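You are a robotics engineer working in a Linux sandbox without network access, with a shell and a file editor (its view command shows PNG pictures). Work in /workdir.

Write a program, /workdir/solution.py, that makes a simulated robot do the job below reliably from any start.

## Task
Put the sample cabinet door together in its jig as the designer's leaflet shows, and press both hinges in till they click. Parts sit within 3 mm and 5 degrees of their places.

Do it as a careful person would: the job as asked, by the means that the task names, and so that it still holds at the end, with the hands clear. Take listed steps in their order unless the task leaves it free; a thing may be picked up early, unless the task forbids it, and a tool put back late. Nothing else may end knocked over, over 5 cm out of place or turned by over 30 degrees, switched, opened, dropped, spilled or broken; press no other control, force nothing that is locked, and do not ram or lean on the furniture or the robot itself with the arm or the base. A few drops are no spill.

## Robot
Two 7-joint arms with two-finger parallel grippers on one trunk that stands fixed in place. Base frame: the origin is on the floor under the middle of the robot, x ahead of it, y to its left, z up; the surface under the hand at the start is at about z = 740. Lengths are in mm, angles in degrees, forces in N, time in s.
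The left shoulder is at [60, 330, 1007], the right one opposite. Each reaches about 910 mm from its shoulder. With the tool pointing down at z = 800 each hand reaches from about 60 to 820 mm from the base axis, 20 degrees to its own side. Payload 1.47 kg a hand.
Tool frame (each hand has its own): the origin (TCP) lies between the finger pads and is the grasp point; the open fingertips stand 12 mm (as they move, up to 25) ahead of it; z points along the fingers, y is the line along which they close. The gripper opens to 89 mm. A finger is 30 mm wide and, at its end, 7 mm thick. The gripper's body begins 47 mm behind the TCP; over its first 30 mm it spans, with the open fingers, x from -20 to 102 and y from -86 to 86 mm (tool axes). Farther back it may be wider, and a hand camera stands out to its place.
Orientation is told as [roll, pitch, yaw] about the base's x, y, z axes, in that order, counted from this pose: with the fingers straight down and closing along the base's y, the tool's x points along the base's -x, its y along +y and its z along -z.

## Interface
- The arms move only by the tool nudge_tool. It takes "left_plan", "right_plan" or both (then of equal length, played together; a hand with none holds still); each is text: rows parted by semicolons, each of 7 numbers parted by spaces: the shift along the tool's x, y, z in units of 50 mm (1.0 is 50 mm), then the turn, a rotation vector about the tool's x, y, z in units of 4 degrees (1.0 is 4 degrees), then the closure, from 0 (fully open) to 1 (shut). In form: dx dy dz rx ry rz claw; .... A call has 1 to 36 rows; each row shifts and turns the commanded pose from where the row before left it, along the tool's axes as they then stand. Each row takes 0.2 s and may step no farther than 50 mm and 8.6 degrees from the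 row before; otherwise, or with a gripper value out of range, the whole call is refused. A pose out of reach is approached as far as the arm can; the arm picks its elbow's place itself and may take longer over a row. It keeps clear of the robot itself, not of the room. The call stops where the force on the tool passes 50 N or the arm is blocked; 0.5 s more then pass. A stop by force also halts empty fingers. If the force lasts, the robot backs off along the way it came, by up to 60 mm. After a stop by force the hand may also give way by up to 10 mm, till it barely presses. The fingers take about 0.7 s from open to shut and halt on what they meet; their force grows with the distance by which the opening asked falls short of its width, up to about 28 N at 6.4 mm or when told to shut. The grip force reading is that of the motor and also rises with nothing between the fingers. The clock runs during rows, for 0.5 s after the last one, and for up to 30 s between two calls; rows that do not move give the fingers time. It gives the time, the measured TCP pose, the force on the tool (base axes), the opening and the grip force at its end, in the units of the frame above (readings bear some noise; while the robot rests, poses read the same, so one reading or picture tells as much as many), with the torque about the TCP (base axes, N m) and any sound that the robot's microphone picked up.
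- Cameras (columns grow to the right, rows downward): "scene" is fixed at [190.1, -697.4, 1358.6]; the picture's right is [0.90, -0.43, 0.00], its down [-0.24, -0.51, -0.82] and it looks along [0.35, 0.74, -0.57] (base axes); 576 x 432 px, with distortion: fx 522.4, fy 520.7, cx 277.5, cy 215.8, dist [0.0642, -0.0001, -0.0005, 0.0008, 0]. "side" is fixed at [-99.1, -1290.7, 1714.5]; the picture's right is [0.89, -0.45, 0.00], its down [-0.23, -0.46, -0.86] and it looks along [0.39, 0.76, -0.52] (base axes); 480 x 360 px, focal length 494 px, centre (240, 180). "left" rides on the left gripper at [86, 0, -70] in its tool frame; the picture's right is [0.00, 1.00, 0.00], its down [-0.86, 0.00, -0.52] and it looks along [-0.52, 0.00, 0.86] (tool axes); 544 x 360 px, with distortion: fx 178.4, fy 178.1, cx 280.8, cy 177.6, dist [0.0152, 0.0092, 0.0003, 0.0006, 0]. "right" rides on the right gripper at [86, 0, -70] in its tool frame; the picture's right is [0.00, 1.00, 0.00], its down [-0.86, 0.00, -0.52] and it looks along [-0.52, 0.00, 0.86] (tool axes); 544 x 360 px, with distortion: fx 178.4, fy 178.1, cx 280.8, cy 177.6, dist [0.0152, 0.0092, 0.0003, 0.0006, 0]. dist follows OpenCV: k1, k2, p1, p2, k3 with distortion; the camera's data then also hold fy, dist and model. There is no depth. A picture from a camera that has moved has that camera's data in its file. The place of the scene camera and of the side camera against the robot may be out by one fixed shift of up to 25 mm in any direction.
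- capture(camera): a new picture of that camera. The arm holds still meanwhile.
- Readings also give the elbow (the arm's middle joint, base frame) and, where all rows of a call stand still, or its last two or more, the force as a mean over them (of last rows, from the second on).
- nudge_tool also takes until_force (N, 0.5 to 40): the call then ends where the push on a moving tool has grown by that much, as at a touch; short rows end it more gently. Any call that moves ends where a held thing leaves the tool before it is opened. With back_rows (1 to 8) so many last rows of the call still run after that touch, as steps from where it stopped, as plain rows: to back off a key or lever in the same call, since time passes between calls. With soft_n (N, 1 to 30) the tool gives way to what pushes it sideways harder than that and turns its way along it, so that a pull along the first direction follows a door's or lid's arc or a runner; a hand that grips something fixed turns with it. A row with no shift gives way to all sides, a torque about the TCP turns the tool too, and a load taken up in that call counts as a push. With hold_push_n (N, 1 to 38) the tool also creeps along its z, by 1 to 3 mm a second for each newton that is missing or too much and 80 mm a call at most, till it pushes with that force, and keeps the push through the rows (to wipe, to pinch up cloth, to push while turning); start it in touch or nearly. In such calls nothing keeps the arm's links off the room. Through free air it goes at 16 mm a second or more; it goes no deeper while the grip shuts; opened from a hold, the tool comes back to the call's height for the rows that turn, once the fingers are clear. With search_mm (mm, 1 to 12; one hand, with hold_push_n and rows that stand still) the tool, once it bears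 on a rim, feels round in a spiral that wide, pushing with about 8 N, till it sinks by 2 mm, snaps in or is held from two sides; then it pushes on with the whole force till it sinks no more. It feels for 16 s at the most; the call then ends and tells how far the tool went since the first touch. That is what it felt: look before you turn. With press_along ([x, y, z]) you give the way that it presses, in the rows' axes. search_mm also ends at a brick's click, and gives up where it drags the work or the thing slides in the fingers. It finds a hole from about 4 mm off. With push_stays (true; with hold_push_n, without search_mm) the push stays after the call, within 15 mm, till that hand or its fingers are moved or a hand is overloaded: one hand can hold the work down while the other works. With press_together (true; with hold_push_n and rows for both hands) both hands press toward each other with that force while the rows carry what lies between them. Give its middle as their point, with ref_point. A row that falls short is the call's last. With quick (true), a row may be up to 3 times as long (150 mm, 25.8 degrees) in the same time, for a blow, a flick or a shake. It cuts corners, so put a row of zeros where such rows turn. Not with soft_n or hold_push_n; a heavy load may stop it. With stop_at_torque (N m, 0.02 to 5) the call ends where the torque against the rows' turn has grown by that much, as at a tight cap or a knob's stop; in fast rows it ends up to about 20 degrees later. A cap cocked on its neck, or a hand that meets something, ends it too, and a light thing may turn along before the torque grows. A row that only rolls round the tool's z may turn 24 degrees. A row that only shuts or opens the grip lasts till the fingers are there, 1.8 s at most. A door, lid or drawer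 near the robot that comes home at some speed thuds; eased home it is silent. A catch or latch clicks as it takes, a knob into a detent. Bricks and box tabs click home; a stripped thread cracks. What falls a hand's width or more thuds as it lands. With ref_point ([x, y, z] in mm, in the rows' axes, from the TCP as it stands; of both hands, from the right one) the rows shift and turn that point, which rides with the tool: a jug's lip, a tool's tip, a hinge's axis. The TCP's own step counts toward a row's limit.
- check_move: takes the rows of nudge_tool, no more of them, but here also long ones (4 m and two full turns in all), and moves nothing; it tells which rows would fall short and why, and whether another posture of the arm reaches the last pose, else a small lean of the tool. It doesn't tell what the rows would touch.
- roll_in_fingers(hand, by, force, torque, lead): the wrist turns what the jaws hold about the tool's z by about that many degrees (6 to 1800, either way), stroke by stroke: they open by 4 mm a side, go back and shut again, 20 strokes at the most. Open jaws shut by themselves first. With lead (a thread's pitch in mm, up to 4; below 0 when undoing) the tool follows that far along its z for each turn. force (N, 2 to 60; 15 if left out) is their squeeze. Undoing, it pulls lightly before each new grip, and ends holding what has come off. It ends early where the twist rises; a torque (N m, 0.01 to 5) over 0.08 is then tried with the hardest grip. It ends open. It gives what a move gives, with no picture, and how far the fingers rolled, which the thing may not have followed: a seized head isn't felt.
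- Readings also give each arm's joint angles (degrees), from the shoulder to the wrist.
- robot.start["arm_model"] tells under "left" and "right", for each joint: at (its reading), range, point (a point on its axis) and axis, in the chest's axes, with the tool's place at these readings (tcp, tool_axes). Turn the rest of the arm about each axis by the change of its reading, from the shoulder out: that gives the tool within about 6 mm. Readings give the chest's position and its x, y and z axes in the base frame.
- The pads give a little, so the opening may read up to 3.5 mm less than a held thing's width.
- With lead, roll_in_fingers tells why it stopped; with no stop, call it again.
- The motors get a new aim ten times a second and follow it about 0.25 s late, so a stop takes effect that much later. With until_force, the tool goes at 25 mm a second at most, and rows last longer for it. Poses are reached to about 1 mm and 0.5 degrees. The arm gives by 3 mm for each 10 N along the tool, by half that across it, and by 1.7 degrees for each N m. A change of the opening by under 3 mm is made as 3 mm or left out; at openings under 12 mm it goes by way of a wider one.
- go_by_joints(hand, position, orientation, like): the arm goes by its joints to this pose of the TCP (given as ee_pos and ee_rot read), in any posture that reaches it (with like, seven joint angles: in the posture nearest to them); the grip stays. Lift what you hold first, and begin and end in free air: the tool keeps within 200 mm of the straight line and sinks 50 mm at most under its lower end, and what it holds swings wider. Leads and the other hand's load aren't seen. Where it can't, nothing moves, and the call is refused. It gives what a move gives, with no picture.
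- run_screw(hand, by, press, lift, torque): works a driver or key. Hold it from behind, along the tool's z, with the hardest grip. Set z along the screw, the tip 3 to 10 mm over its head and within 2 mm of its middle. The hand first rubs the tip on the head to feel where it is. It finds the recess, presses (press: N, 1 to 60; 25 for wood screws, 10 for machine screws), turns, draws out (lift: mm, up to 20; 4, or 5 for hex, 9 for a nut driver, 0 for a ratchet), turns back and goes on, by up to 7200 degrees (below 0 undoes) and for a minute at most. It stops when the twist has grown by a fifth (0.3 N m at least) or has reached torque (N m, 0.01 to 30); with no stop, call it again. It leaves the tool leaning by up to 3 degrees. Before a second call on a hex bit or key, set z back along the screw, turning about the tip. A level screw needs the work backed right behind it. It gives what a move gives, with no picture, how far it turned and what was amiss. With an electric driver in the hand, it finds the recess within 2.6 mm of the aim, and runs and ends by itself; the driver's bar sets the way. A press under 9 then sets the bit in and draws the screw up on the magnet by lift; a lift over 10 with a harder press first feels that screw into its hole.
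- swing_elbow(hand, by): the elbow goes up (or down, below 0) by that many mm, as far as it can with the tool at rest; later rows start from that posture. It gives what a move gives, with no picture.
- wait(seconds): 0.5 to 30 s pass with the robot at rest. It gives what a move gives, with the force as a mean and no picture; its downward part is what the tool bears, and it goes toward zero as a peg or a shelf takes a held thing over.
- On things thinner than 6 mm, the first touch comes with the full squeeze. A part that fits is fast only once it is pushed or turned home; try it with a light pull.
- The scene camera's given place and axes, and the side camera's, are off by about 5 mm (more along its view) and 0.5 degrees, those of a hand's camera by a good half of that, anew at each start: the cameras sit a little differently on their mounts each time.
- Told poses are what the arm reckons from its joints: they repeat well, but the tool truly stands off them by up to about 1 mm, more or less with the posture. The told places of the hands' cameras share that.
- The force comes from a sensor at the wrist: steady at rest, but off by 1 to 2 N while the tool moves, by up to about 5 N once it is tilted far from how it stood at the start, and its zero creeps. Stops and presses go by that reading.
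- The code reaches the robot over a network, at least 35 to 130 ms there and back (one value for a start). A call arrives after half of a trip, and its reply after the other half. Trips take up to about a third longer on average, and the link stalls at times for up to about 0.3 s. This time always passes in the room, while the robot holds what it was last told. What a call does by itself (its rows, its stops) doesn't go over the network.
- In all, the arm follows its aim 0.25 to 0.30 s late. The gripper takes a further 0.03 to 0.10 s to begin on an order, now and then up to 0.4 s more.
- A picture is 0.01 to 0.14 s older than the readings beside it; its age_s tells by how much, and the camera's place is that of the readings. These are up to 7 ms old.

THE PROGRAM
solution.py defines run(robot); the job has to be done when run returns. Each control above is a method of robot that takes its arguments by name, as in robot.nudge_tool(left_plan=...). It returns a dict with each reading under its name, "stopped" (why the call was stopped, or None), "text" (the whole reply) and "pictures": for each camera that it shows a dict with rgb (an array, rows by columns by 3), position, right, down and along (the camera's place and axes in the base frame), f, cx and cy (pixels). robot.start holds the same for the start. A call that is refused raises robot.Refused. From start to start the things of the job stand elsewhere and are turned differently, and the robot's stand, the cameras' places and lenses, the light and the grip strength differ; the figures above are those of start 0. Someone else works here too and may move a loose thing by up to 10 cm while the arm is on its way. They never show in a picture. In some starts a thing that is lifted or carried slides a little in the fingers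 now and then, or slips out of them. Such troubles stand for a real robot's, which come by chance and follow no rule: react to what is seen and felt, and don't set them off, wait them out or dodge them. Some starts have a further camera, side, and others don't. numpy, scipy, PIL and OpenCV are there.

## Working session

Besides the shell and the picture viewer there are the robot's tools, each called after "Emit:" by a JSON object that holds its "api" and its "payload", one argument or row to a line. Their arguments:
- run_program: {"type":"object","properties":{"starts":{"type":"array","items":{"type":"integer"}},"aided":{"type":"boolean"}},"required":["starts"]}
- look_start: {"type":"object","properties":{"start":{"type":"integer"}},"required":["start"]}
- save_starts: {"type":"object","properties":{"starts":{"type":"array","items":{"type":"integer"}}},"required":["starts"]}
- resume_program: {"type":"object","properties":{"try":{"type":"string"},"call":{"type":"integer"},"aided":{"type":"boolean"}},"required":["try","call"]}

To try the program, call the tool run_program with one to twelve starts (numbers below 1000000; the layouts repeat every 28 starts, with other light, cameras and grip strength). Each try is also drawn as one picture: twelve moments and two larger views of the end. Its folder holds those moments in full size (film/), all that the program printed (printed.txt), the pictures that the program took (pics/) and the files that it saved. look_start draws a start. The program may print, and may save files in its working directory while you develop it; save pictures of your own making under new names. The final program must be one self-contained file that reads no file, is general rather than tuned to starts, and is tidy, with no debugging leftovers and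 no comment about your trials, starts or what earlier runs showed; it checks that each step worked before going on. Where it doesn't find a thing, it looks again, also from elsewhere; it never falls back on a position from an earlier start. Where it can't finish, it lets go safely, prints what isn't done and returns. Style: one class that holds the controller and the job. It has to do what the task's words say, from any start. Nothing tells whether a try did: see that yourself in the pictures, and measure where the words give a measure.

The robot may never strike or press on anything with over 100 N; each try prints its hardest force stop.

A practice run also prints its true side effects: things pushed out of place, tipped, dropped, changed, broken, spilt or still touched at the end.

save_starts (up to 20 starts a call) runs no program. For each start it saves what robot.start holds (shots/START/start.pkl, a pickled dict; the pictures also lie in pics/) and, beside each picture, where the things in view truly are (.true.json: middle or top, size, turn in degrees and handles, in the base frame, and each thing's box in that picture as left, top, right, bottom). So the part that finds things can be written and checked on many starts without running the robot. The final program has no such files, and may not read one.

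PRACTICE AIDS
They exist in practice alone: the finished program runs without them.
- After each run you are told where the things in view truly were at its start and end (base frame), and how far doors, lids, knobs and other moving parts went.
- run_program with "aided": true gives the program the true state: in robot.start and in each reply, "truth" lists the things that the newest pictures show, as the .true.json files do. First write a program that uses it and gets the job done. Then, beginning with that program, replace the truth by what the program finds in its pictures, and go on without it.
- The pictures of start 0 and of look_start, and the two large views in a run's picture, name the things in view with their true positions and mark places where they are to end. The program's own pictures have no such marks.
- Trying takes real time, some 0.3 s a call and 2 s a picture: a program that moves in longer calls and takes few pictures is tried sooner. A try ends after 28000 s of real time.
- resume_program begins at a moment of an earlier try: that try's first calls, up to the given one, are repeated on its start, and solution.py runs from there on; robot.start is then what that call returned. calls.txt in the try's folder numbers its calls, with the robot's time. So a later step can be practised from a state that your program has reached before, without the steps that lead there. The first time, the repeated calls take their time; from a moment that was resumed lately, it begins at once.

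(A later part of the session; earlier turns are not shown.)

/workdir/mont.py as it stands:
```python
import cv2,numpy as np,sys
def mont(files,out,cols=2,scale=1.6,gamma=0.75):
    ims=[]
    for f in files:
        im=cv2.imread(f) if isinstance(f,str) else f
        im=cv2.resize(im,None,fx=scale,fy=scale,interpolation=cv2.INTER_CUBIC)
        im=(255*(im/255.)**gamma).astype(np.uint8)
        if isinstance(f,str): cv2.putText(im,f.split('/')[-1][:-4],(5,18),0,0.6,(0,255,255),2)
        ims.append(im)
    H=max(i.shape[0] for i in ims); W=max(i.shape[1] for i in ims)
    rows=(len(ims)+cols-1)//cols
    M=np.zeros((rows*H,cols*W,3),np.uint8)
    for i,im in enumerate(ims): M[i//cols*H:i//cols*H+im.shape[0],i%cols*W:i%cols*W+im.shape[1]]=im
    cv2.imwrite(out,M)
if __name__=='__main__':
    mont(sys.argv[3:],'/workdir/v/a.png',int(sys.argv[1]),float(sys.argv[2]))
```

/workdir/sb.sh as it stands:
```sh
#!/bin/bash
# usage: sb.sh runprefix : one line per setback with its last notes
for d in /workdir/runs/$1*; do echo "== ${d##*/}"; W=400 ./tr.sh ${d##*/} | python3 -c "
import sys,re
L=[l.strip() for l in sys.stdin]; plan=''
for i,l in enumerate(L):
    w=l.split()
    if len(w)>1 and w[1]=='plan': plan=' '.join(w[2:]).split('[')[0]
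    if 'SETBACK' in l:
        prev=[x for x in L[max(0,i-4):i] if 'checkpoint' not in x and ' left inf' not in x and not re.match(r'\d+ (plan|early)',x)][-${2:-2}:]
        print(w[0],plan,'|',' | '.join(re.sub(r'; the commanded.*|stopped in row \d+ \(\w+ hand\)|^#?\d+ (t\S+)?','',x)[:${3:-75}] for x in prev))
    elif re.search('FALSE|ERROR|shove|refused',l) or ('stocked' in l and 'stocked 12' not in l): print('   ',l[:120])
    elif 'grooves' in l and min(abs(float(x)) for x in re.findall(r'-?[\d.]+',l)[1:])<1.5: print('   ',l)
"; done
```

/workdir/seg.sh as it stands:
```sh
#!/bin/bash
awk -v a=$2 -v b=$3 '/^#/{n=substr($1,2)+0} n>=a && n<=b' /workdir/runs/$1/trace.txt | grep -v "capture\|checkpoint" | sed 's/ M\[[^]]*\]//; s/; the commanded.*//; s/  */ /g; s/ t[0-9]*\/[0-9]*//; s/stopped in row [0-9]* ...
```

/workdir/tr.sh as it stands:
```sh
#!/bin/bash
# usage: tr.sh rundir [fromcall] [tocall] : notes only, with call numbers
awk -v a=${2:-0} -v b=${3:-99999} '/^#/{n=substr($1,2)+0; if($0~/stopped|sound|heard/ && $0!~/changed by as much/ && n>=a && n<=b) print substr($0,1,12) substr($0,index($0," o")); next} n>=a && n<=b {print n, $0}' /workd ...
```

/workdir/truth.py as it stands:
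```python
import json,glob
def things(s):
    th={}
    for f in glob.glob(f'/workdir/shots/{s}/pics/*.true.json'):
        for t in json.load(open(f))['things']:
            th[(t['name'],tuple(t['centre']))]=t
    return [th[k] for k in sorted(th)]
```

```bash
cd /workdir && cat src/m_control.py; cat dev/log.py; cat dv.py
```

```text
# ------------------------------------------------------------------------------------ the robot

# Where each hand looks in the jig's frame: x, y, the tool's yaw and the camera's distance.
SURVEY = {"left": [(0, 60, 10, 260), (0, 150, 90, 220), (0, 260, 180, 260), (0, 80, 270, 220)],
          "right": [(80, -120, -10, 260), (70, -330, -10, 260), (-130, -300, -10, 260),
                    (0, -320, -90, 260), (110, -300, 180, 260), (110, -60, 180, 260),
                    (-120, -100, 180, 260), (0, -150, 90, 260)]}
# The room that is left to the leaflet and the loose parts until they have been seen.
UNSEEN = np.array([shift(235, 0, -9) @ turn(Y, 28) @ box((0, 20), 260, (0, 320)),
                   box(240, (-450, 400), (0, 100))])
# Where to look for a part that the survey has not shown.
SEARCH = {"left": [(x, y, None, 240) for y in (420, 230, 40) for x in (-180, 130)],
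          "right": [(x, y, None, 240) for y in (-420, -250, -80) for x in (-180, 130)]}


class DoorAssembler:
    """Moves the arms, keeps track of the parts and builds the door."""

    def __init__(self, robot):
        self.robot = robot
        self.reading = robot.start
        self.arms = {hand: arm_model(robot.start["arm_model"][hand], robot.start["chest position"],
                                     hand == "left") for hand in HANDS}
        self.closure = dict.fromkeys(HANDS, 0.0)
        self.aims = dict.fromkeys(HANDS)
        self.held = dict.fromkeys(HANDS)
        self.mounts = dict.fromkeys(HANDS, CAMERA_MOUNT)
        self.gains = dict.fromkeys(HANDS, np.ones(3, np.float32))
        self.random = np.random.default_rng(0)
        self.trails = {hand: [] for hand in HANDS}
        self.rests = dict.fromkeys(HANDS)
        self.working = None
        self.failed_grasps = []
        self.clicks = []
        self.last_means = None
        self.jig = None
        self.leaflet = NO_BOXES
        self.unseen = NO_BOXES
        self.parts = []
        self.views = []

    # ---- readings and plain moves

    def tool(self, hand):
        angles = Rotation.from_euler("xyz", self.reading[f"{hand}_ee_rot"], degrees=True)
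        return pose(self.reading[f"{hand}_ee_pos"], angles.as_matrix() @ TOOL_DOWN)

    def joints(self, hand):
        return np.array(self.reading[f"{hand}_joint angles"], float)

    def opening(self, hand):
        return self.reading[f"{hand}_opening"]

    def force(self, hand):
        return np.array(self.reading[f"{hand}_wrist_force"], float)

    def aim(self, hand):
        """The pose that the arm was last sent to, which its rows start from."""
        aim, give = self.aims[hand], 8 + 1.5 * np.linalg.norm(self.force(hand))
        return self.tool(hand) if aim is None or apart(aim, self.tool(hand))[0] > give else aim

    def nudge(self, hand, rows, **options):
        """Plays rows of shift (mm) and turn (degrees) in tool axes; tells if the call stopped."""
        rows, aim = np.array(rows, float), self.aim(hand)
        plan = ";".join(" ".join(f"{value:.5f}" for value in (*row[:3] / 50, *row[3:] / 4,
                                                              self.closure[hand])) for row in rows)
        self.reading = self.robot.nudge_tool(**{f"{hand}_plan": plan}, **options)
        for row in rows:
            aim = twisted(aim, np.r_[row[:3], np.radians(row[3:])])
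        self.aims[hand] = None if self.reading["stopped"] else aim
        if any(sound in self.reading["text"] for sound in ("snap", "click")):
            self.clicks.append(self.tool(hand)[:3, 3])
        return bool(self.reading["stopped"])

    def slide(self, hand, target, step=20.0, **options):
        """Goes straight to the target in rows of at most step mm; tells if the call stopped."""
        twist = twist_between(self.aim(hand), target)
        count = int(min(36, 1 + max(np.linalg.norm(twist[:3]) / step,
                                    np.degrees(np.linalg.norm(twist[3:])) / 4)))
        rows = [np.r_[Rotation.from_rotvec(twist[3:] * row / count).inv().apply(twist[:3]),
                      np.degrees(twist[3:])] / count for row in range(count)]
        return self.nudge(hand, rows, **options)

    def set_opening(self, hand, opening):
        closure = float(np.clip(1 - opening / FULL_OPENING, 0, 1))
        if closure != self.closure[hand]:
            self.closure[hand] = closure
            self.nudge(hand, np.zeros((1, 6)))

    # ---- keeping clear

    def fixtures(self):
        return self.jig @ np.concatenate([JIG.solids, RACKS])

    def part_solids(self, without=None):
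        return np.concatenate([NO_BOXES] + [part.pose @ part.shape.solids for part in self.parts
                                            if part is not without and part.hand is None])

    def obstacles(self, without=None):
        return np.concatenate([self.jig @ ROOM, TRUNK, self.fixtures(), self.leaflet,
                               self.unseen, self.part_solids(without)])

    def hand_solids(self, hand):
        """The gripper and what it holds, in the tool's frame."""
        solids, part = gripper_boxes(self.opening(hand)), self.held[hand]
        return solids if part is None else np.concatenate([solids, part.grip @ part.shape.solids])

    def other_arm(self, hand):
        """The balls and boxes of the other arm, as it will stand while this one works."""
        other = other_hand(hand)
        arm, joints = self.arms[other], self.joints(other)
        if self.working == other and not self.held[other] and self.rests[other] is not None:
            joints = self.rests[other]
        return link_balls(arm, joints[None])[0], tool_poses(arm, joints[None]) @ self.hand_solids(other)

    def arm_clearance(self, hand, joints, obstacles):
        """For each posture, how near the links come to the obstacles and to the other arm."""
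        balls, radii = link_balls(self.arms[hand], joints)[:, 3:], LINK_BALLS[3:, 4]
        others, other_gripper = self.other_arm(hand)
        gaps = np.linalg.norm(balls[:, :, None] - others, axis=-1) - LINK_BALLS[:, 4] - 10
        distances = box_distance(balls, np.concatenate([obstacles, other_gripper]), 100)
        return (np.minimum(distances, gaps.min(2)) - radii).min(1)

    def path_clearance(self, hand, joints, obstacles, gripper=None):
        """The same for the whole arm with its gripper and load."""
        arm, (others, other_gripper) = self.arms[hand], self.other_arm(hand)
        skin = box_skin(self.hand_solids(hand) if gripper is None else gripper, 20)
        skin = apply(tool_poses(arm, joints), skin)
        balls = np.concatenate([link_balls(arm, joints)[:, :15], others[None].repeat(len(joints), 0)], 1)
        gaps = (np.linalg.norm(skin[:, ::7, None] - balls[:, None], axis=-1)
                - np.r_[LINK_BALLS[:15, 4], LINK_BALLS[:, 4]] - 10)
        return np.min([box_distance(skin, np.concatenate([obstacles, other_gripper]), 40).min(1),
                       gaps.min((1, 2)), self.arm_clearance(hand, joints, obstacles)], axis=0)

    def posture_costs(self, hand, joints, obstacles):
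        room = self.arm_clearance(hand, joints, obstacles)
        return np.where(room > 12, posture_cost(self.arms[hand], joints) + ((35 - room).clip(0) / 15) ** 2, np.inf)

    def postures(self, hand, targets, obstacles, travel=0.0):
        """For each tool pose the best clear posture and its cost, infinite where there is none."""
        arm, targets = self.arms[hand], np.asarray(targets)
        best, costs = np.zeros((len(targets), 7)), np.full(len(targets), np.inf)
        near = np.flatnonzero(within_reach(arm, targets))
        if len(near):
            seeds = posture_seeds(arm, targets[near])
            seeds = np.concatenate([seeds, np.tile(self.joints(hand), (len(near), 1, 1))], 1)
            joints, arrived = solve_joints(arm, targets[near].repeat(seeds.shape[1], 0),
                                           seeds.reshape(-1, 7))
            cost = np.where(arrived, travel * np.abs(joints - self.joints(hand)).max(1) / 100, np.inf)
            if arrived.any():
                cost[arrived] += self.posture_costs(hand, joints[arrived], obstacles)
            cost = cost.reshape(len(near), -1)
            best[near] = joints.reshape(len(near), -1, 7)[np.arange(len(near)), cost.argmin(1)]
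            costs[near] = cost.min(1)
        return best, costs

    def carrying_costs(self, hand, joints):
        """A load is best carried low and over the board."""
        if not self.held[hand]:
            return np.zeros(len(joints))
        points = tool_poses(self.arms[hand], joints)[:, :3, 3]
        return box_distance(points, (self.jig @ BOARD @ box(0.8, 0.9, (0, 30)))[None], 1000).clip(0) / 3

    def route(self, hand, goal, margin):
        """Postures that lead to the goal on straight joint moves that keep the margin, or None."""
        arm, obstacles = self.arms[hand], self.obstacles()
        ends = np.array([self.joints(hand), goal])
        at_ends = self.path_clearance(hand, ends, obstacles)
        checked = {}
        if at_ends[1] < 1:
            return None

        def clear(first, second):
            path = np.linspace(first, second, 3 + int(np.abs(second - first).max() / 3))
            away = np.abs(path[:, None] - ends).max(2)
            wanted = np.minimum(margin, (at_ends - 1.5 + 0.5 * (away - 2).clip(0)).min(1))
            return (self.path_clearance(hand, path, obstacles) > wanted).all()

        if clear(*ends):
            return [goal]
        tools = tool_poses(arm, ends)
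        lifted = [shift(-back, 0, height) @ tools @ shift(z=-away) for back, height, away in (
            (0, 60, 0), (0, 0, 70), (40, 130, 0), (0, 90, 60), (100, 220, 0))]
        raised, arrived = solve_joints(arm, np.concatenate(lifted), np.tile(ends, (len(lifted), 1)))
        nodes = np.concatenate([ends, raised[arrived], np.reshape(self.trails[hand][-8:], (-1, 7))])
        for spread in (0.5, 1, 1.5, 2):
            first, second = nodes[self.random.integers(len(nodes), size=(2, 120))]
            samples = first + (second - first) * self.random.normal(0.5, 0.5, (120, 7)).clip(0, 1)
            samples += spread * self.random.normal(0, (15, 20, 10, 20, 30, 25, 10), samples.shape)
            samples = samples.clip(arm.range[:, 0] + 8, arm.range[:, 1] - 8)
            samples = samples[self.path_clearance(hand, samples, obstacles) > margin + 8]
            nodes = np.r_[nodes, samples[np.argsort(self.carrying_costs(hand, samples), kind="stable")[:30]]]
            tolls = self.carrying_costs(hand, nodes)
            lengths = 15 + tolls[:, None] + tolls + np.linalg.norm((nodes[:, None] - nodes) * JOINT_WEIGHTS, axis=-1)
            for _ in range(80):
                for edge in (edge for edge, free in checked.items() if not free):
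                    lengths[edge] = lengths[edge[::-1]] = np.inf
                onward = dijkstra(lengths, indices=1, return_predecessors=True)[1]
                if onward[0] < 0:
                    break
                path = [0]
                while path[-1] != 1:
                    edge = (path[-1], onward[path[-1]])
                    if edge not in checked:
                        checked[edge] = clear(*nodes[list(edge)])
                    if not checked[edge]:
                        break
                    path.append(edge[1])
                else:
                    return list(nodes[path[1:]])
        return None

    def swing(self, hand, goal, splits=3):
        """One straight joint move, halved while it is long or the robot refuses it."""
        start = self.joints(hand)
        if np.abs(goal - start)[:6].max() < 50 or not splits:
            target = tool_poses(self.arms[hand], goal[None])[0]
            angles = Rotation.from_matrix(target[:3, :3] @ TOOL_DOWN).as_euler("xyz", degrees=True)
            try:
                self.reading = self.robot.go_by_joints(
                    hand=hand, position=target[:3, 3].tolist(), orientation=angles.tolist(),
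                    like=goal.tolist())
                self.aims[hand] = None if self.reading["stopped"] else target
                self.trails[hand].append(goal)
                return not self.reading["stopped"]
            except self.robot.Refused:
                if not splits:
                    return False
        return self.swing(hand, (start + goal) / 2, splits - 1) and self.swing(hand, goal, splits - 1)

    def withdraw(self, hand, opening=None):
        """Backs the hand out of a tight place on the straight way that leaves it most room.

        Tells if the fingers then have room to go to the opening.
        """
        tool, obstacles, lengths = self.aim(hand), self.obstacles(), np.arange(0, 201, 8.0)
        needed = None if opening is None else gripper_sweep(self.opening(hand), opening)
        if self.path_clearance(hand, self.joints(hand)[None], obstacles, needed)[0] > 15:
            return True
        ways = []
        for way in unit([Z, Z - tool[:3, 2], -tool[:3, 2], Z - X]):
            tools = np.array([pose(way * length) @ tool for length in lengths])
            joints, arrived = solve_joints(self.arms[hand], tools, np.tile(self.joints(hand), (len(tools), 1)))
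            room = np.where(arrived, self.path_clearance(hand, joints, obstacles), -99)
            gained = room if needed is None else self.path_clearance(hand, joints, obstacles, needed)
            merit = gained.clip(max=24) - 6 * (room[0] - np.minimum.accumulate(room)) - lengths / 40
            ways.append((merit.max(), gained[merit.argmax()], tools[merit.argmax()]))
        _, gained, target = max(ways, key=lambda way: way[0])
        if apart(tool, target)[0] > 1 and self.slide(hand, target, 10):
            return False
        return gained > 3

    def travel(self, hand, goal):
        """Takes the arm to a posture through free air; tells if it arrived."""
        self.withdraw(hand)
        route = self.route(hand, goal, 22) or self.route(hand, goal, 10)
        return route is not None and all(self.swing(hand, posture) for posture in route)

    def reach_any(self, hand, targets, penalties=0.0):
        """Goes to the most convenient of the tool poses and gives its index, or None."""
        obstacles = self.obstacles()
        joints, costs = self.postures(hand, targets, obstacles, travel=1.0)
        costs = np.where(self.path_clearance(hand, joints, obstacles) > 12, costs + penalties, np.inf)
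        for index in np.argsort(costs)[:4]:
            if np.isfinite(costs[index]) and self.travel(hand, joints[index]):
                return index
        return None

    def park(self, hand):
        """Takes the arm up and out of the other one's way; tells if it got there."""
        sign = self.arms[hand].sign
        rests = [shift(x, -y * sign, z) @ turn(Z, -yaw * sign) @ pose(rotation=TOOL_DOWN)
                 for x, y, z in ((290, 300, 1180), (330, 260, 1160)) for yaw in range(45, 320, 45)]
        if self.reach_any(hand, rests) is None:
            return False
        self.rests[hand] = self.joints(hand)
        return True

    def make_ready(self, hand, opening):
        """Parks the other arm and sets the fingers where they have room; tells if that worked."""
        other = other_hand(hand)
        if not self.held[other]:
            if self.working != hand:
                self.working = other
                if not self.park(other):
                    return False
            self.working = hand
        if abs(opening - self.opening(hand)) > 2:
            if not (self.withdraw(hand, opening) or self.park(hand)):
                return False
            self.set_opening(hand, opening)
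        return True

    # ---- looking

    def view_of(self, hand, picture):
        view = make_view(picture, hand, self.tool(hand), self.mounts[hand], self.opening(hand))
        view.image *= self.gains[hand]
        return view

    def snap(self, hand):
        return self.view_of(hand, self.robot.capture(camera=hand)["pictures"][hand])

    def look_at(self, hand, point, distance, yaws, leans=(0, 15, 30)):
        """A picture of the point with the tool at one of the yaws, leaning out as need be."""
        outward = unit(np.cross(Z, point - self.arms[hand].points[0]))
        choices = list(itertools.product(yaws, leans, (0, 50, 100)))
        targets = [pose(point) @ turn(outward, -lean) @ turn(Z, yaw) @ pose(rotation=TOOL_DOWN)
                   @ pose(-apply(CAMERA_MOUNT, unit((0, -0.3, 1)) * (distance + farther)))
                   for yaw, lean, farther in choices]
        if self.reach_any(hand, targets, np.dot(choices, (0, 0.1, 0.06))) is None:
            return None
        return self.snap(hand)

    def survey(self, places, unseen):
        """Pictures of the places, first by one hand and then by the other, clear of the unseen."""
        views, self.unseen = [], self.jig @ unseen
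        for hand in HANDS[::-1] if self.working == "right" else HANDS:
            for x, y, yaw, distance in places[hand] if self.make_ready(hand, FULL_OPENING) else ():
                yaws = self.random.uniform(0, 360, 3) if yaw is None else [yaw, yaw - 20, yaw + 20]
                views.append(self.look_at(hand, apply(self.jig, (x, y, 20)), distance, yaws))
        self.unseen = NO_BOXES
        return [view for view in views if view is not None]

    def glance(self):
        """Pictures that show the board, taken from where the hands start; the wrists roll if need be."""
        views = [self.view_of(hand, self.reading["pictures"][hand]) for hand in HANDS]
        for _ in range(3):
            if support(views, JIG, find_board(views), NO_BOXES)[0] > JIG_SHOWN:
                return views
            for hand in HANDS:
                self.swing(hand, self.joints(hand) - 70 * np.sign(self.arms[hand].at[6]) * np.eye(7)[6])
                views.append(self.snap(hand))
        return views

    def find_jig(self):
        """Finds the jig and the leaflet and calibrates the cameras; gives the pictures taken."""
        views = self.glance()
        for _ in range(2):
            self.jig = find_board(views)
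            views += self.survey(SURVEY, UNSEEN)
            self.jig, self.mounts = calibrate(views, JIG, self.jig, NO_BOXES)
            if support(views, JIG, self.jig, NO_BOXES)[0] > JIG_SHOWN:
                break
        else:
            raise LookupError("the jig is not to be seen")
        white = apply(self.jig, [(x, y, STILE_HEIGHT) for x in (-8, 8) for y in range(-190, 191, 10)])
        for hand in HANDS:
            own = [view for view in views if view.hand == hand]
            self.gains[hand] = 200 / usual(colour_samples(own, white, self.jig @ JIG.solids))
            for view in own:
                view.image *= self.gains[hand]
        self.leaflet = find_leaflet(views, self.jig) @ LEAFLET.solids
        return views


import pickle, time as _time, os as _os
class Tap:
    """dev: logs every call"""
    def __init__(s, robot):
        s.r=robot; s.start=robot.start; s.Refused=robot.Refused; s.n=0; s.f=open('trace.txt','w'); s.t0=_time.time(); s.true=None; s.seen=[]
    def __getattr__(s,name):
        def call(**kw):
            try: r=getattr(s.r,name)(**kw)
            except s.Refused as x:
                print(f'-- refused {name} {x}',file=s.f,flush=True); raise
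            s.n+=1
            if name=='capture': s.true=r.get('truth'); s.seen.append(s.true or [])
            h=kw.get('hand') or kw.get('camera') or ('left' if 'left_plan' in kw else 'right')
            o={k:v for k,v in kw.items() if not k.endswith('_plan') and k not in('hand','camera','position','orientation','like')}
            if name=='capture': print(f'#{s.n} capture {h}',file=s.f,flush=True)
            else:
                extra=[l for l in r['text'].split('\n') if not l.startswith(('t:','left_','right_','chest','left joints','right joints','stops so far'))]
                print(f"#{s.n} t{r['t']:.0f}/{_time.time()-s.t0:.0f} {name[:5]} {h} {o or ''} p{r[h+'_ee_pos']} F{r[h+'_wrist_force']} M{r[h+'_moment']} o{r[h+'_opening']}",
                      *( [np.round(r[h+'_joint angles']).astype(int), 'dq %.0f'%np.abs(np.array(kw['like'])-r[h+'_joint angles']).max()] if 'like' in kw else []),*[e[:230] for e in extra],file=s.f,flush=True)
            return r
        return call
def slim(v):
    d=dict(vars(v)); d['image']=np.clip(v.image,0,255).round().astype(np.uint8); return d
np.set_printoptions(suppress=True,precision=2,linewidth=170,legacy='1.25')

def _canvas(v,s=2):
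    return cv2.resize(np.clip(v.image[...,::-1]*1.1,0,255).astype(np.uint8),None,fx=s,fy=s,interpolation=cv2.INTER_CUBIC)
def _note(self,*a,view=None,part=None,frame=None,shapes=(),say=False):
    t=' '.join(('%.2f'%x if isinstance(x,(float,np.floating)) else str(x)) for x in a)
    print('   >',t,file=self.robot.f,flush=True)
    if say and a[0] in ("ERROR",): print(t)
    if view is not None:
        im=_canvas(view)
        for sh,T in list(shapes)+([(part.shape,frame)] if part is not None else []):
            p,_=sh.outline(apply(inverse(T),view.camera[:3,3])); p=apply(T,p)
            for q in (project(view,p[visible(view,p,np.concatenate([self.screens(part),T@sh.screens]))])+.5)*2-.5:
                cv2.circle(im,(int(round(q[0])),int(round(q[1]))),1,(0,0,255),-1)
        cv2.putText(im,t[:70],(5,20),0,.6,(0,255,255),2); cv2.imwrite('n%03d_%s.jpg'%(self.robot.n,a[0]),im)
        pickle.dump((slim(view),None if part is None else (part.shape.name,frame),self.screens(part)),open('n%03d_%s.pkl'%(self.robot.n,a[0]),'wb'))
DoorAssembler.note=_note
_SH={s.name:s for s in (RAIL,SLAT,STILE,HINGE)}
_IM={}
def _imfile(o):
    if id(o) not in _IM:
        f=_os.path.abspath('im%03d.npy'%len(_IM)); np.save(f,np.clip(o,0,255).round().astype(np.uint8)); _IM[id(o)]=(f,o)
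    return _IM[id(o)][0]
class _P(pickle.Pickler):
    def persistent_id(s,o):
        if isinstance(o,np.ndarray) and o.shape[1:]==(544,3): return ('img',cv2.imencode('.png',np.clip(o,0,255).round().astype(np.uint8))[1].tobytes()) if 0 else ('imf',_imfile(o))
        for k,v in _SH.items():
            if o is v: return ('shape',k)
        for i,v in enumerate(SEATS):
            if o is v: return ('seat',i)
class _U(pickle.Unpickler):
    def persistent_load(s,p): return np.load(p[1]).astype(np.float32) if p[0]=='imf' else _SH[p[1]] if p[0]=='shape' else SEATS[p[1]]
def checkpoint(A,tag='',extra=None):
    d={k:v for k,v in vars(A).items() if k not in('robot','reading','views','last_means')}
    if getattr(A.robot,'vid',None) is not A.views:
        A.robot.vid=A.views; A.robot.vfile=_os.path.abspath('views%03d.pkl'%A.robot.n)
        pickle.dump([slim(v) for v in A.views],open(A.robot.vfile,'wb'))
    d['views']=A.robot.vfile
    with open('ck%03d.pkl'%A.robot.n,'wb') as f: _P(f).dump((d,extra,{k:v for k,v in A.reading.items() if k not in('pictures','truth')}))
    print('== checkpoint',A.robot.n,tag,file=A.robot.f,flush=True)
def restore(robot,path):
    d,extra,reading=_U(open(path,'rb')).load()
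    A=DoorAssembler.__new__(DoorAssembler); vars(A).update(d,last_means=None)
    if robot is None: robot=SimpleNamespace(start=reading,Refused=KeyError)
    A.robot=Tap(robot); A.reading=robot.start; A.robot.n=int(path[-7:-4])
    A.views=[SimpleNamespace(**{'paint':None,**v,'image':v['image'].astype(np.float32)}) for v in pickle.load(open(A.views,'rb'))]
    A.robot.vid=A.views; A.robot.vfile=d['views']
    return A,extra
def _truth(self,part,frame):
    T=[t for t in (self.robot.true or []) if part.shape.name in t['name'].replace('hinge stile','stile' if part.shape is HINGE else 'hinge stile')]
    if not T: return ''
    t=min(T,key=lambda t:np.linalg.norm(t['centre']-frame[:3,3])); ext=np.abs((frame@part.shape.solids)[:,2,:3]).sum(1)+(frame@part.shape.solids)[:,2,3]
    return 'T%s tilt %s/%.0f'%(np.round(t['centre']-frame[:3,3],1),t.get('tilt'),np.degrees(np.arccos(min(1,abs(frame[2,2])))))
DoorAssembler.truth=_truth
DoorAssembler.mark=lambda self: checkpoint(self,[q.name for q in self.open_seats()])
def run(robot):
    DoorAssembler(Tap(robot)).run()
_stock=DoorAssembler.take_stock
def _ts(self,views):
    true={}
    for T in self.robot.seen:
        for t in T:
            if any(k in t['name'] for k in ('slat','rail','hinge')): true[t['name'],tuple(np.round(np.divide(t['centre'],3)))]=t
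    self.robot.seen=self.robot.seen[-30:]
    pickle.dump(list(true.values()),open('true%03d.pkl'%self.robot.n,'wb'))
    old=self.views; self.views=views; checkpoint(self,'stock'); _os.rename('ck%03d.pkl'%self.robot.n,'st%03d.pkl'%self.robot.n); self.views=old
    t0=_time.time(); _stock(self,views)
    if true:
        for p in self.parts:
            d=min(np.linalg.norm(t['centre']-p.pose[:3,3]) for t in true.values())
            if d>3.5: self.note('FALSE',p.shape.name,p.pose[:3,3].round(),d,say=True)
    self.note('stocked',len(self.parts),'%.0fs'%(_time.time()-t0),say=len(self.parts)<12)
DoorAssembler.take_stock=_ts
_survey=DoorAssembler.survey
def _sv(self,places,unseen):
    if places is SURVEY: self.robot.seen=[]
    return _survey(self,places,unseen)
DoorAssembler.survey=_sv
# dev helpers: exec'd after src
import glob,pickle,json,time
_src=''.join(open(f).read() for f in sorted(glob.glob('/workdir/src/*.py'))); _src+=open('/workdir/dev/log.py').read(); open('/workdir/v/all.py','w').write(_src); exec(compile(_src,'/workdir/v/all.py','exec'))
from truth import things
from mont import mont
np.set_printoptions(suppress=True,precision=2,linewidth=170,legacy='1.25')
def loadviews(p):
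    V=[]
    for d in pickle.load(open(p,'rb')):
        v=SimpleNamespace(**{'paint':None,**d}); v.image=v.image.astype(np.float32); V.append(v)
    return V
def canvas(v,s=2):
    im=cv2.resize(np.clip(v.image[...,::-1]*1.15,0,255).astype(np.uint8),None,fx=s,fy=s,interpolation=cv2.INTER_CUBIC)
    return im
def dots(im,v,pts,s=2,col=(0,0,255),r=0):
    for p in project(v,pts):
        q=(p+.5)*s-.5
        if 0<=q[0]<im.shape[1]-1 and 0<=q[1]<im.shape[0]-1:
            if r: cv2.circle(im,(int(round(q[0])),int(round(q[1]))),r,col,-1)
            else: im[int(round(q[1])),int(round(q[0]))]=col
def drawshape(im,v,shape,T,s=2,col=(0,0,255),solids=NO_BOXES,r=1):
    p,_=shape.outline(apply(inverse(T),v.camera[:3,3])); p=apply(T,p)
    dots(im,v,p[visible(v,p,np.concatenate([solids,T@shape.screens]))],s,col,r)
def drawboxes(im,v,boxes,s=2,col=(0,0,255),sp=1.5):
    p,_=edge_samples(np.concatenate([box_edges(b) for b in boxes]),sp)
    dots(im,v,p[visible(v,p,np.array(boxes))],s,col)
def crop(im,v,pt,half,s):
    c=((project(v,np.array([pt],float))[0]+.5)*s).astype(int)
    pad=cv2.copyMakeBorder(im,2000,2000,2000,2000,0)
    c=np.clip(c,-1500,3000)
    return pad[c[1]+2000-half:c[1]+2000+half,c[0]+2000-half:c[0]+2000+half]
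def tile(ims,out='/workdir/v/a.png',cols=3): mont(ims,out,cols,1,1)
def fitbox(V,J,b,solids=NO_BOXES,reaches=(6,4,3,2,2),top=True,free=(0,1,2,3,5)):
    b=np.array(b,float)
    def samp(b):
        B=box(b[0:2],b[2:4],b[4:6]); E=box_edges(B,top)
        return B,E
    for reach in reaches:
        B,E=samp(b); cnt=[max(1,round(np.linalg.norm(e[1]-e[0])/2.5)) for e in E]
        def pts(b):
            E=samp(b)[1]
            return apply(J,np.concatenate([e[0]+((np.arange(c)+1.5)/(c+2))[:,None]*(e[1]-e[0]) for e,c in zip(E,cnt)]))
        T=np.concatenate([np.tile(unit(e[1]-e[0]),(c,1)) for e,c in zip(E,cnt)])@J[:3,:3].T
        P=pts(b); D=np.stack([(pts(b+0.01*np.eye(6)[k])-P)/0.01 for k in free],-1)
        rows=[]
        for v in V:
            m=visible(v,P,np.concatenate([solids,[J@B]]))
            if m.sum()<3: continue
            sl,o,w=edge_matches(v,P[m],T[m],reach)
            rows.append((np.einsum('ni,nik->nk',sl,D[m]),o,w))
        A,o,w=map(np.concatenate,zip(*rows))
        b[list(free)]+=robust_step(A,o,w,reach/2,np.zeros(len(free)),np.full(len(free),10.))
    return b
class Fake:
    class Refused(Exception): pass
    def __init__(s,n): s.start=pickle.load(open(f'/workdir/shots/{n}/start.pkl','rb'))
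def truejig(s):
    K=[t for t in things(s%28) if t['name']=='knob stile'][0]['centre']; return shift(K[0]+15,K[1],749)
import os
def dataset(s):
    c=f'/workdir/v/cache{s}.pkl'
    V=loadviews(sorted(glob.glob(f'/workdir/runs/0[01][089]_start{s}/views.pkl'))[-1])
    if not os.path.exists(c):
        for v in V: v.camera=v.tool@CAMERA_MOUNT
        pickle.dump(calibrate(V,JIG,truejig(s),NO_BOXES),open(c,'wb'))
    J,C=pickle.load(open(c,'rb'))
    for v in V: v.camera=v.tool@C[v.hand]
    return V,J,C
def truepose(t):
    return pose(t['centre'])@turn(Z,t['yaw'])
def zoomview(v,pt,half,s):
    """a view cropped round a point and enlarged; draw on it with s=1"""
    c=project(v,np.array([pt],float))[0]
    M=np.array([[s,0,half-s*c[0]],[0,s,half-s*c[1]]])
    w=SimpleNamespace(**vars(v)); w.image=cv2.warpAffine(v.image,M,(2*half,2*half),flags=cv2.INTER_CUBIC)
    w.focal=v.focal*s; w.centre=(v.centre-c)*s+half
    return w,canvas(w,1)
def balanced(s):
    R=sorted(glob.glob(f'/workdir/runs/0[01][09]_start{s}/cal.pkl'))
    if R:
        J,C,_,_=pickle.load(open(R[-1],'rb')); return loadviews(R[-1].replace('cal.pkl','views.pkl')),J,C
    V,J,C=dataset(s)
    for h in HANDS:
        W=[v for v in V if v.hand==h]
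        white=usual(colour_samples(W,apply(J,[(x,y,45) for x in (-8,8) for y in range(-190,191,10)]),J@JIG.solids))
        for v in W: v.image=v.image*(200/white).astype(np.float32)
    return V,J,C
def loadnote(p):
    d,pf,scr=pickle.load(open(p,'rb')); v=SimpleNamespace(**{'paint':None,**d}); v.image=v.image.astype(np.float32)
    return v,pf and _SH[pf[0]],pf and pf[1],scr
```

```bash
cd /workdir && ./sb.sh 035_start77 2 70; ./sb.sh 035_start68 2 70 | head -20
```

```text
== 035_start77
    65 -- refused go_by_joints it found no way there; nothing moved
95 right rail the middle rail 3.27  | examine 1 0.62 [0. 2.15] | pick 40.00 0.18 [-0.84 1.7 -0.37] 2.40
    180 -- refused go_by_joints it found no way there; nothing moved
228 left slat the teal slat of row 1 4.93  | INJECT drop slat [-20. 282. 225.] |  o22.0 heard: thud
313 left slat the cream slat of row 1 4.99  | pick 0 0.92 [0.21 -0.02 0.17] -0.03 |  o0.0 : the held thing left the tool
376 left slat the cream slat of row 1 5.06  | INJECT drop slat [-101. 275. 122.] |  o22.0 heard: thud
463 left slat the teal slat of row 2 1.68  | INJECT drop slat [-93. 107. 192.] |  o22.0 heard: thud
561 left slat the teal slat of row 2 11.61  | grip1 0.95 [0. -0.01 -0.01 -0.03 0.01 -0.01] T[-2.9 -0.1 -1.5] tilt 17 | sight 0.76 98 [-0.2 0.29 0.61] 0.02
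    626 shove push slat [-20.71 -77.27 0. ] left
629  | shove push slat [-20.71 -77.27 0. ] left
    673 FALSE slat [623. 393. 768.] 3.57
707 right hinge None 1.68  | left -4.55 | staged 0.11
    729 -- refused go_by_joints it found no way there; nothing moved
780 left hinge stile None 1.16  | pick 0 1.00 [0.37 -1.57 -0.24] -0.02 |  o0.0 : the held thing left the tool
1547 left hinge stile None 1.16  | pick 0 0.99 [0.02 0.02 -0.2 ] -0.00 |  o0.0 : the held thing left the tool
    1589 stocked 11 14s
1645 right slat the teal slat of row 2 14.46  | pick 40.00 0.84 [1.22 1.06 -2.52] 1.37 | pick 0 0.90 [0.39 1.32 -3.83] 1.51
1713 right slat the teal slat of row 2 10.90  | grip1 0.98 [1.24 0.37 -0.21 0.28 -0.05 0.87] T[-1.5 -1.1 -0.2] tilt 2/ | sight 0.76 100 [-1.3 1.16 -0.66] -0.00
1755  | 
1797  | 
1836  | 
1877  | 
    1916 FALSE hinge stile [408. 40. 751.] 53.55
1916  | 
    1958 FALSE hinge stile [408. 41. 751.] 53.13
1958  | 
    1998 FALSE hinge stile [408. 41. 751.] 53.12
== 035_start68
61 right rail the middle rail 3.24  | pick 0 0.83 [-0.62 1.09 1.25] 0.02 | INJECT drop rail [-210. -203. 69.]
    113 -- refused go_by_joints it found no way there; nothing moved
270 left slat the teal slat of row 1 5.04  | pick 0 0.88 [0.41 0.44 -0.93] -0.09 | INJECT drop slat [-164. 320. 96.]
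361 left slat the cream slat of row 1 10.19  | INJECT drop slat [54. 122. 209.] |  o22.0 heard: thud
    403 stocked 11 21s
637 left slat the teal slat of row 3 12.57  | grip1 0.90 [0.12 -0.04 0.07 -0. 0.03 0.07] T[-2.6 0.8 0.5] tilt 180/0 | sight 0.81 94 [0.89 0.03 0.42] -0.03
683  | stocked 12 1s
724  | stocked 12 3s
766  | stocked 12 2s
806  | stocked 12 3s
846  | stocked 12 2s
886  | stocked 12 2s
928  | stocked 12 2s
968  | stocked 12 1s
1010  | stocked 12 2s
1051  | stocked 12 1s
1091  | stocked 12 1s
1131  | stocked 12 2s
1172  | stocked 12 1s
```

```bash
cd /workdir && W=160 ./tr.sh 035_start77 500 1000 | grep -v "in seat" | cut -c1-260 | head -90; ls runs/035_start77 | grep -v -E "^(im|n|ck|st|true|views)[0-9]"
```

```text
503 jig moved [-0.1 -0.11 -0.05 0. -0. -0. ] [0.81 0.81]
503 == checkpoint 503 stock
503 stock [('hinge stile', ([496., 70., 773.]), ([0., 0.])), ('slat', ([648., 380., 770.]), ([-1., -1.])), ('slat', ([624., 395., 766.]), ([1., 1.])), ('slat', 
503 stocked 12 7s
503 == checkpoint 503 ['the teal slat of row 2', 'the cream slat of row 2']
503 early slat 10.59 None
503 early slat None None
503 early slat None None
503 early hinge 7.80 7.45
503 early hinge 9.14 9.18
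503 plan left slat the cream slat of row 2 2.82 [2.08 0.06 0.68] 0 8.00 [0. -0. -1. 0. 0. 28.47] [-1. -1.]
509 pick 40.00 0.90 [-0.56 0.68 0.5 ] 0.03
511 pick 0 0.95 [-0.74 0.82 0.97] 0.01
517 grip1 0.81 [0.06 0.17 0.13 -0.06 -0.12 -0.12] T[-0.3 -0.7 -2.5] tilt 1/0
517 sight 0.86 67 [0.72 0.42 0.13] -0.00
519 grip1 0.64 [0.08 0.12 0.09 -0.09 -0.03 -0.11] T[-1. -1. -1.2] tilt 0/0
519 sight 0.82 133 [0.78 0.36 0.22] 0.03
521 feel 73.00 73.08 [0.2 0.2 -0.2] [0. 0.] False
522 feel 70.70 71.58 [0.1 0.2 -0.1] [0. 0.] False
523 feel 68.40 69.08 [0.3 0.2 -0.1] [0. 0.] False
524 feel 43.40 43.98 [-0.1 0.2 0. ] [0. 0.] False
525 feel 18.40 19.38 [0.3 0.1 -0.2] [0. 0.] False
526 feel 8 9.88 [0. 0.1 0. ] [0. 0.] False
527 feel 5.70 7.38 [0.3 -0.1 -0.1] [0. 0.] False
528 feel 3.40 4.58 [0.2 0.4 0. ] [0. 0.] False
529 feel 1.10 2.68 [-0.2 0.2 -0.2] [0. 0.] False
530 feel -1.20 0.78 [0. 0.4 1. ] [0. 0.] False
531 feel -3.50 0.78 [-0.4 0.5 3.2] [0. 0.] False
531 left 0.78
534 seated 0.83
534 == checkpoint 534 ['the teal slat of row 2']
534 early slat None None
534 early slat None None
534 plan left slat the teal slat of row 2 11.61 [2.1 0.3 9.21] 32 40.00 [1. -0. 0. -21.99 0. 0. ] [1. 1.]
538 pick 40.00 0.94 [-1.12 0.14 0.03] -0.06
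540 pick 0 0.94 [-1.6 0.6 -2. ] -0.46
549 grip1 0.99 [0.65 -0.1 -0.05 -0.26 0.01 -2.17] T[-3.3 -0.6 -1.5] tilt 179/0
549 sight 0.67 46 [0.03 0.31 0.46] 0.00
551 grip1 0.95 [0. -0.01 -0.01 -0.03 0.01 -0.01] T[-2.9 -0.1 -1.5] tilt 179/0
551 sight 0.76 98 [-0.2 0.29 0.61] 0.02
552 left inf
561 SETBACK
604 jig moved [-0.04 0.07 -0.01 -0. 0. -0. ] [0.82 0.82]
604 == checkpoint 604 stock
604 stock [('hinge stile', ([496., 70., 773.]), ([0., 0.])), ('slat', ([623., 393., 765.]), ([-1., -1.])), ('slat', ([519., 345., 763.]), ([-1., -1.])), ('slat'
604 stocked 12 30s
604 == checkpoint 604 ['the teal slat of row 2']
604 early slat 10.93 None
604 early slat None None
604 early slat None None
604 early hinge 7.82 7.82
604 early hinge 9.11 9.15
604 plan left hinge stile None 1.20 [1.16 0. 0.04] 0.00 22.00 [0. -0. -1. 0. 0. 16.86] [0. 0.]
609 pick 40.00 1.00 [0.22 0.55 1.6 ] 0.08
611 pick 0 1.00 [0.44 0.57 1.32] 0.07
616 grip1 1.05 [0.08 -0. -0.3 -0.5 0.02 -0.06] T[-1.2 -1.4 -2. ] tilt 0/1
618 grip1 1.05 [-0.02 0. 0.11 -0.06 -0. -0.02] T[-1.3 -1.2 -1.7] tilt 0/0
620 feel -2.00 1.65 [-2.7 1.8 8.3] [0. 0.] False
620 left 1.65
623 staged 1.00
623 == checkpoint 623 ['the teal slat of row 2']
623 early slat None None
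623 early slat None None
623 plan
626 shove push slat [-20.71 -77.27 0. ] left
629 SETBACK
673 jig moved [0.23 0.11 0.57 0. 0. 0. ] [0.73 0.73]
673 == checkpoint 673 stock
673 stock [('hinge stile', ([455., 66., 773.]), ([0., 0.])), ('slat', ([623., 393., 768.]), ([-1., -1.])), ('slat', ([520., 345., 764.]), ([-1., -1.])), ('slat'
673 FALSE slat [623. 393. 768.] 3.57
673 stocked 12 15s
673 == checkpoint 673 ['the teal slat of row 2']
673 early slat 10.23 None
673 early slat None None
673 early slat None None
673 early hinge 7.82 7.83
673 early hinge 9.09 9.26
673 plan right hinge None 1.68 [1.38 0.22 0.09] 0.00 32.00 [-1. 0. 0. 21.65 8. 0. ] [1.74 0. ]
677 pick 40.00 0.80 [-0.08 -1.08 -0. ] 0.27
679 pick 0 0.78 [0.75 -1.5 -0. ] 0.30
685 grip1 0.60 [-7.06 5.86 -0. 0.03 -0.03 0.01] T[-6.8 3.2 6.7] tilt 90/90
694 grip2 0.61 [-5.44 5.05 0.44 0.02 -0.04 0.03] T[-5.7 2.3 5. ] tilt 90/90
696 grip1 0.50 [-6.03 5.73 -0. 0.02 -0.02 0.01] T[-10.7 5.8 10.7] tilt 90/90
701 grip2 0.48 [-5.28 5.05 -0. 0.02 -0.02 0.01] T[-10.3 4.7 10.4] tilt 90/90
703 feel -2.00 -2.15 [-0.4 0.4 0.2] [0. 0.] False
704 feel -4.30 -4.55 [-0.4 0.6 0. ] [0. 0.] False
704 left -4.55
707 staged 0.11
707 SETBACK
729 -- refused go_by_joints it found no way there; nothing moved
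calls.txt
film
film.png
pics
printed.txt
solution.py
trace.txt
```

```bash
cd /workdir && ./seg.sh 035_start77 548 562 | cut -c1-250; ls runs/035_start77/film; ls runs/035_start77/n5[0-9][0-9]*.jpg
```

```text
#548 go_by left p[593.7, 158.9, 969.5] F[-0.1, -0.2, -0.8] o40.0 [ 30 5 -2 143 -149 62 -106] dq 2
 > grip1 0.99 [ 0.65 -0.1 -0.05 -0.26 0.01 -2.17] T[-3.3 -0.6 -1.5] tilt 179/0
 > sight 0.67 46 [0.03 0.31 0.46] 0.00
#550 nudge left u6 p[593.3, 158.4, 950.6] F[-0.1, -0.5, -0.8] o40.0
 > grip1 0.95 [ 0. -0.01 -0.01 -0.03 0.01 -0.01] T[-2.9 -0.1 -1.5] tilt 179/0
 > sight 0.76 98 [-0.2 0.29 0.61] 0.02
#552 nudge left u6 p[593.5, 158.6, 944.7] F[0.1, -0.3, -0.7] o40.0
 > left inf
#553 nudge left p[593.2, 158.9, 968.2] F[-0.1, -0.4, -0.8] o40.0
#554 go_by left p[608.6, 319.1, 995.9] F[-0.1, -0.6, -0.4] o40.0 [ 26 6 -4 135 -110 69 -104] dq 4
#555 go_by left p[549.2, 423.4, 978.5] F[0.0, -0.8, -0.7] o40.0 [ 13 6 2 127 -76 75 -100] dq 0
#556 go_by left p[479.1, 430.2, 944.5] F[0.1, -0.2, -0.8] o40.0 [ 8 7 -1 119 -40 80 -96] dq 4
#557 go_by left p[458.7, 358.5, 943.8] F[0.1, -0.3, -0.5] o40.0 [ -5 7 5 111 -6 86 -92] dq 1
#558 go_by left p[623.0, 395.9, 846.2] F[-0.1, -0.5, -0.7] o40.0 [ -8 26 1 102 -1 52 -97] dq 1
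#559 nudge left u3 p[621.7, 395.4, 787.2] F[0.2, -0.4, -0.3] o40.0 STOP
#560 nudge left p[621.6, 395.3, 787.1] F[0.2, -0.4, -0.5] o52.0
#561 nudge left p[622.0, 395.3, 842.8] F[0.2, -0.5, -0.6] o52.0
 > SETBACK
#562 nudge left p[622.0, 395.3, 939.0] F[0.1, -0.3, -0.5] o52.0
00_0s.png
01_99s.png
02_177s.png
03_380s.png
04_764s.png
05_1073s.png
06_1531s.png
07_1923s.png
08_2722s.png
09_3762s.png
10_4189s.png
11_4710s.png
runs/035_start77/n509_pick.jpg
runs/035_start77/n511_pick.jpg
runs/035_start77/n517_grip1.jpg
runs/035_start77/n517_sight.jpg
runs/035_start77/n519_grip1.jpg
runs/035_start77/n519_sight.jpg
runs/035_start77/n534_seated.jpg
runs/035_start77/n538_pick.jpg
runs/035_start77/n540_pick.jpg
runs/035_start77/n549_grip1.jpg
runs/035_start77/n549_sight.jpg
runs/035_start77/n551_grip1.jpg
runs/035_start77/n551_sight.jpg
```

View /workdir/runs/035_start77/n538_pick.jpg

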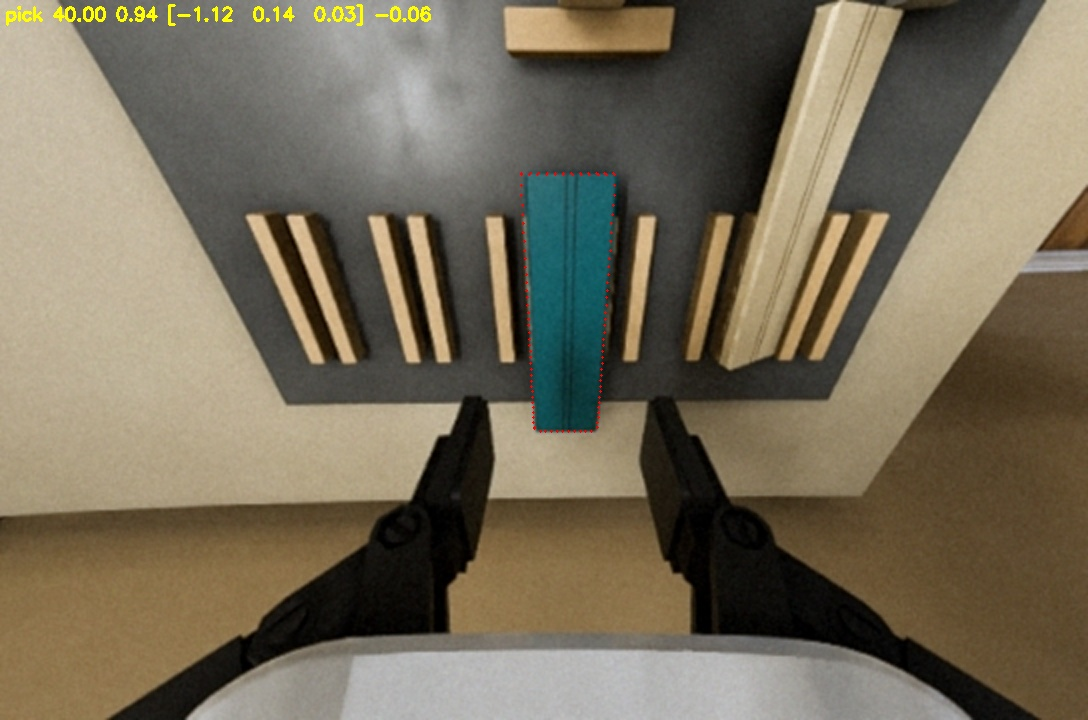

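```bash
cd /workdir && python3 mont.py 2 0.7 runs/035_start77/n549_grip1.jpg runs/035_start77/n551_grip1.jpg runs/035_start68/n62*_grip1.jpg >/dev/null; ls runs/035_start68/n6[0-4]*.jpg; grep -n "def body_colour" -A22 src/f_find.py; grep -n "def warmth" -B1 -A8 src/*.py; grep -n "^TEAL\|TEAL =" src/*.py; grep -n "def usual" -A6 src/*.py;  grep -n "def colour_samples" -A12 src/*.py
```

```text
runs/035_start68/n618_pick.jpg
runs/035_start68/n620_pick.jpg
runs/035_start68/n627_grip1.jpg
runs/035_start68/n627_sight.jpg
runs/035_start68/n629_grip1.jpg
runs/035_start68/n629_sight.jpg
392:def body_colour(views, shape, frame, solids):
393-    """Colour samples from the part's uppermost face."""
394-    up = np.abs(frame[2, :3]).argmax()
395-    grid = np.array(list(itertools.product((-0.8, -0.4, 0.4, 0.8), repeat=2)))
396-    points = apply(frame @ shape.solids[0], np.insert(grid, up, np.sign(frame[2, up]), axis=1))
397-    return colour_samples(views, points, np.concatenate([solids, frame @ shape.screens]))
398-
399-
400-def colour_match(views, shape, frame, solids):
401-    """Between zero and one: how well the colours at this pose suit the part."""
402-    if shape is HINGE:
403-        core = apply(frame, [(x, y, z) for x, y in ((4, 0), (-4, 0), (0, 4), (0, -4))
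404-                             for z in (-11, -5, 5, 11)])
405-        brass = colour_samples(views, core, solids)[:, 0] / 100
406-        return min(1, 1.3 * brass.sum() / max(len(brass), 8))
407-    (samples, areas), seen, sizes = face_samples(shape.solids[0]), [], []
408-    points = apply(frame, samples)
409-    for view in views:
410-        seen.append(colours(view, project(view, points)))
411-        sizes.append(apparent_sizes(view, frame, samples, areas) * visible(view, points, solids))
412-    seen, sizes = np.concatenate(seen), np.sqrt(np.concatenate(sizes))
413-    share = max(likeness(seen, paint) @ sizes for paint in PAINTS[shape.name]) / (sizes.sum() + 10)
414-    if shape is RAIL:
src/f_find.py-113-
src/f_find.py:114:def warmth(colour):
src/f_find.py-115-    """Zero for white and grey, one for wood, far more for brass, below zero for teal."""
src/f_find.py-116-    colour = colour.clip(0) + 8
src/f_find.py-117-    return 2.5 * np.log(colour[..., 0] / colour[..., 2])
src/f_find.py-118-
src/f_find.py-119-
src/f_find.py-120-def whiteness(colour):
src/f_find.py-121-    return colour[..., 2] - 1.5 * (colour[..., 0] - colour[..., 2]).clip(0)
src/f_find.py-122-
src/f_find.py:7:TEAL, WOOD = -0.5, 1.5
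src/f_find.py:110:def usual(values):
src/f_find.py-111-    return np.median(values, 0) if len(values) else np.zeros(values.shape[1:])
src/f_find.py-112-
src/f_find.py-113-
src/f_find.py-114-def warmth(colour):
src/f_find.py-115-    """Zero for white and grey, one for wood, far more for brass, below zero for teal."""
src/f_find.py-116-    colour = colour.clip(0) + 8
src/f_find.py:103:def colour_samples(views, points, solids):
src/f_find.py-104-    """The colours of these points in all the views that show them."""
src/f_find.py-105-    return np.concatenate([np.zeros((0, 3))] + [
src/f_find.py-106-        colours(view, project(view, points[seen])) for view in views
src/f_find.py-107-        for seen in [visible(view, points, solids)] if seen.any()])
src/f_find.py-108-
src/f_find.py-109-
src/f_find.py-110-def usual(values):
src/f_find.py-111-    return np.median(values, 0) if len(values) else np.zeros(values.shape[1:])
src/f_find.py-112-
src/f_find.py-113-
src/f_find.py-114-def warmth(colour):
src/f_find.py-115-    """Zero for white and grey, one for wood, far more for brass, below zero for teal."""
```

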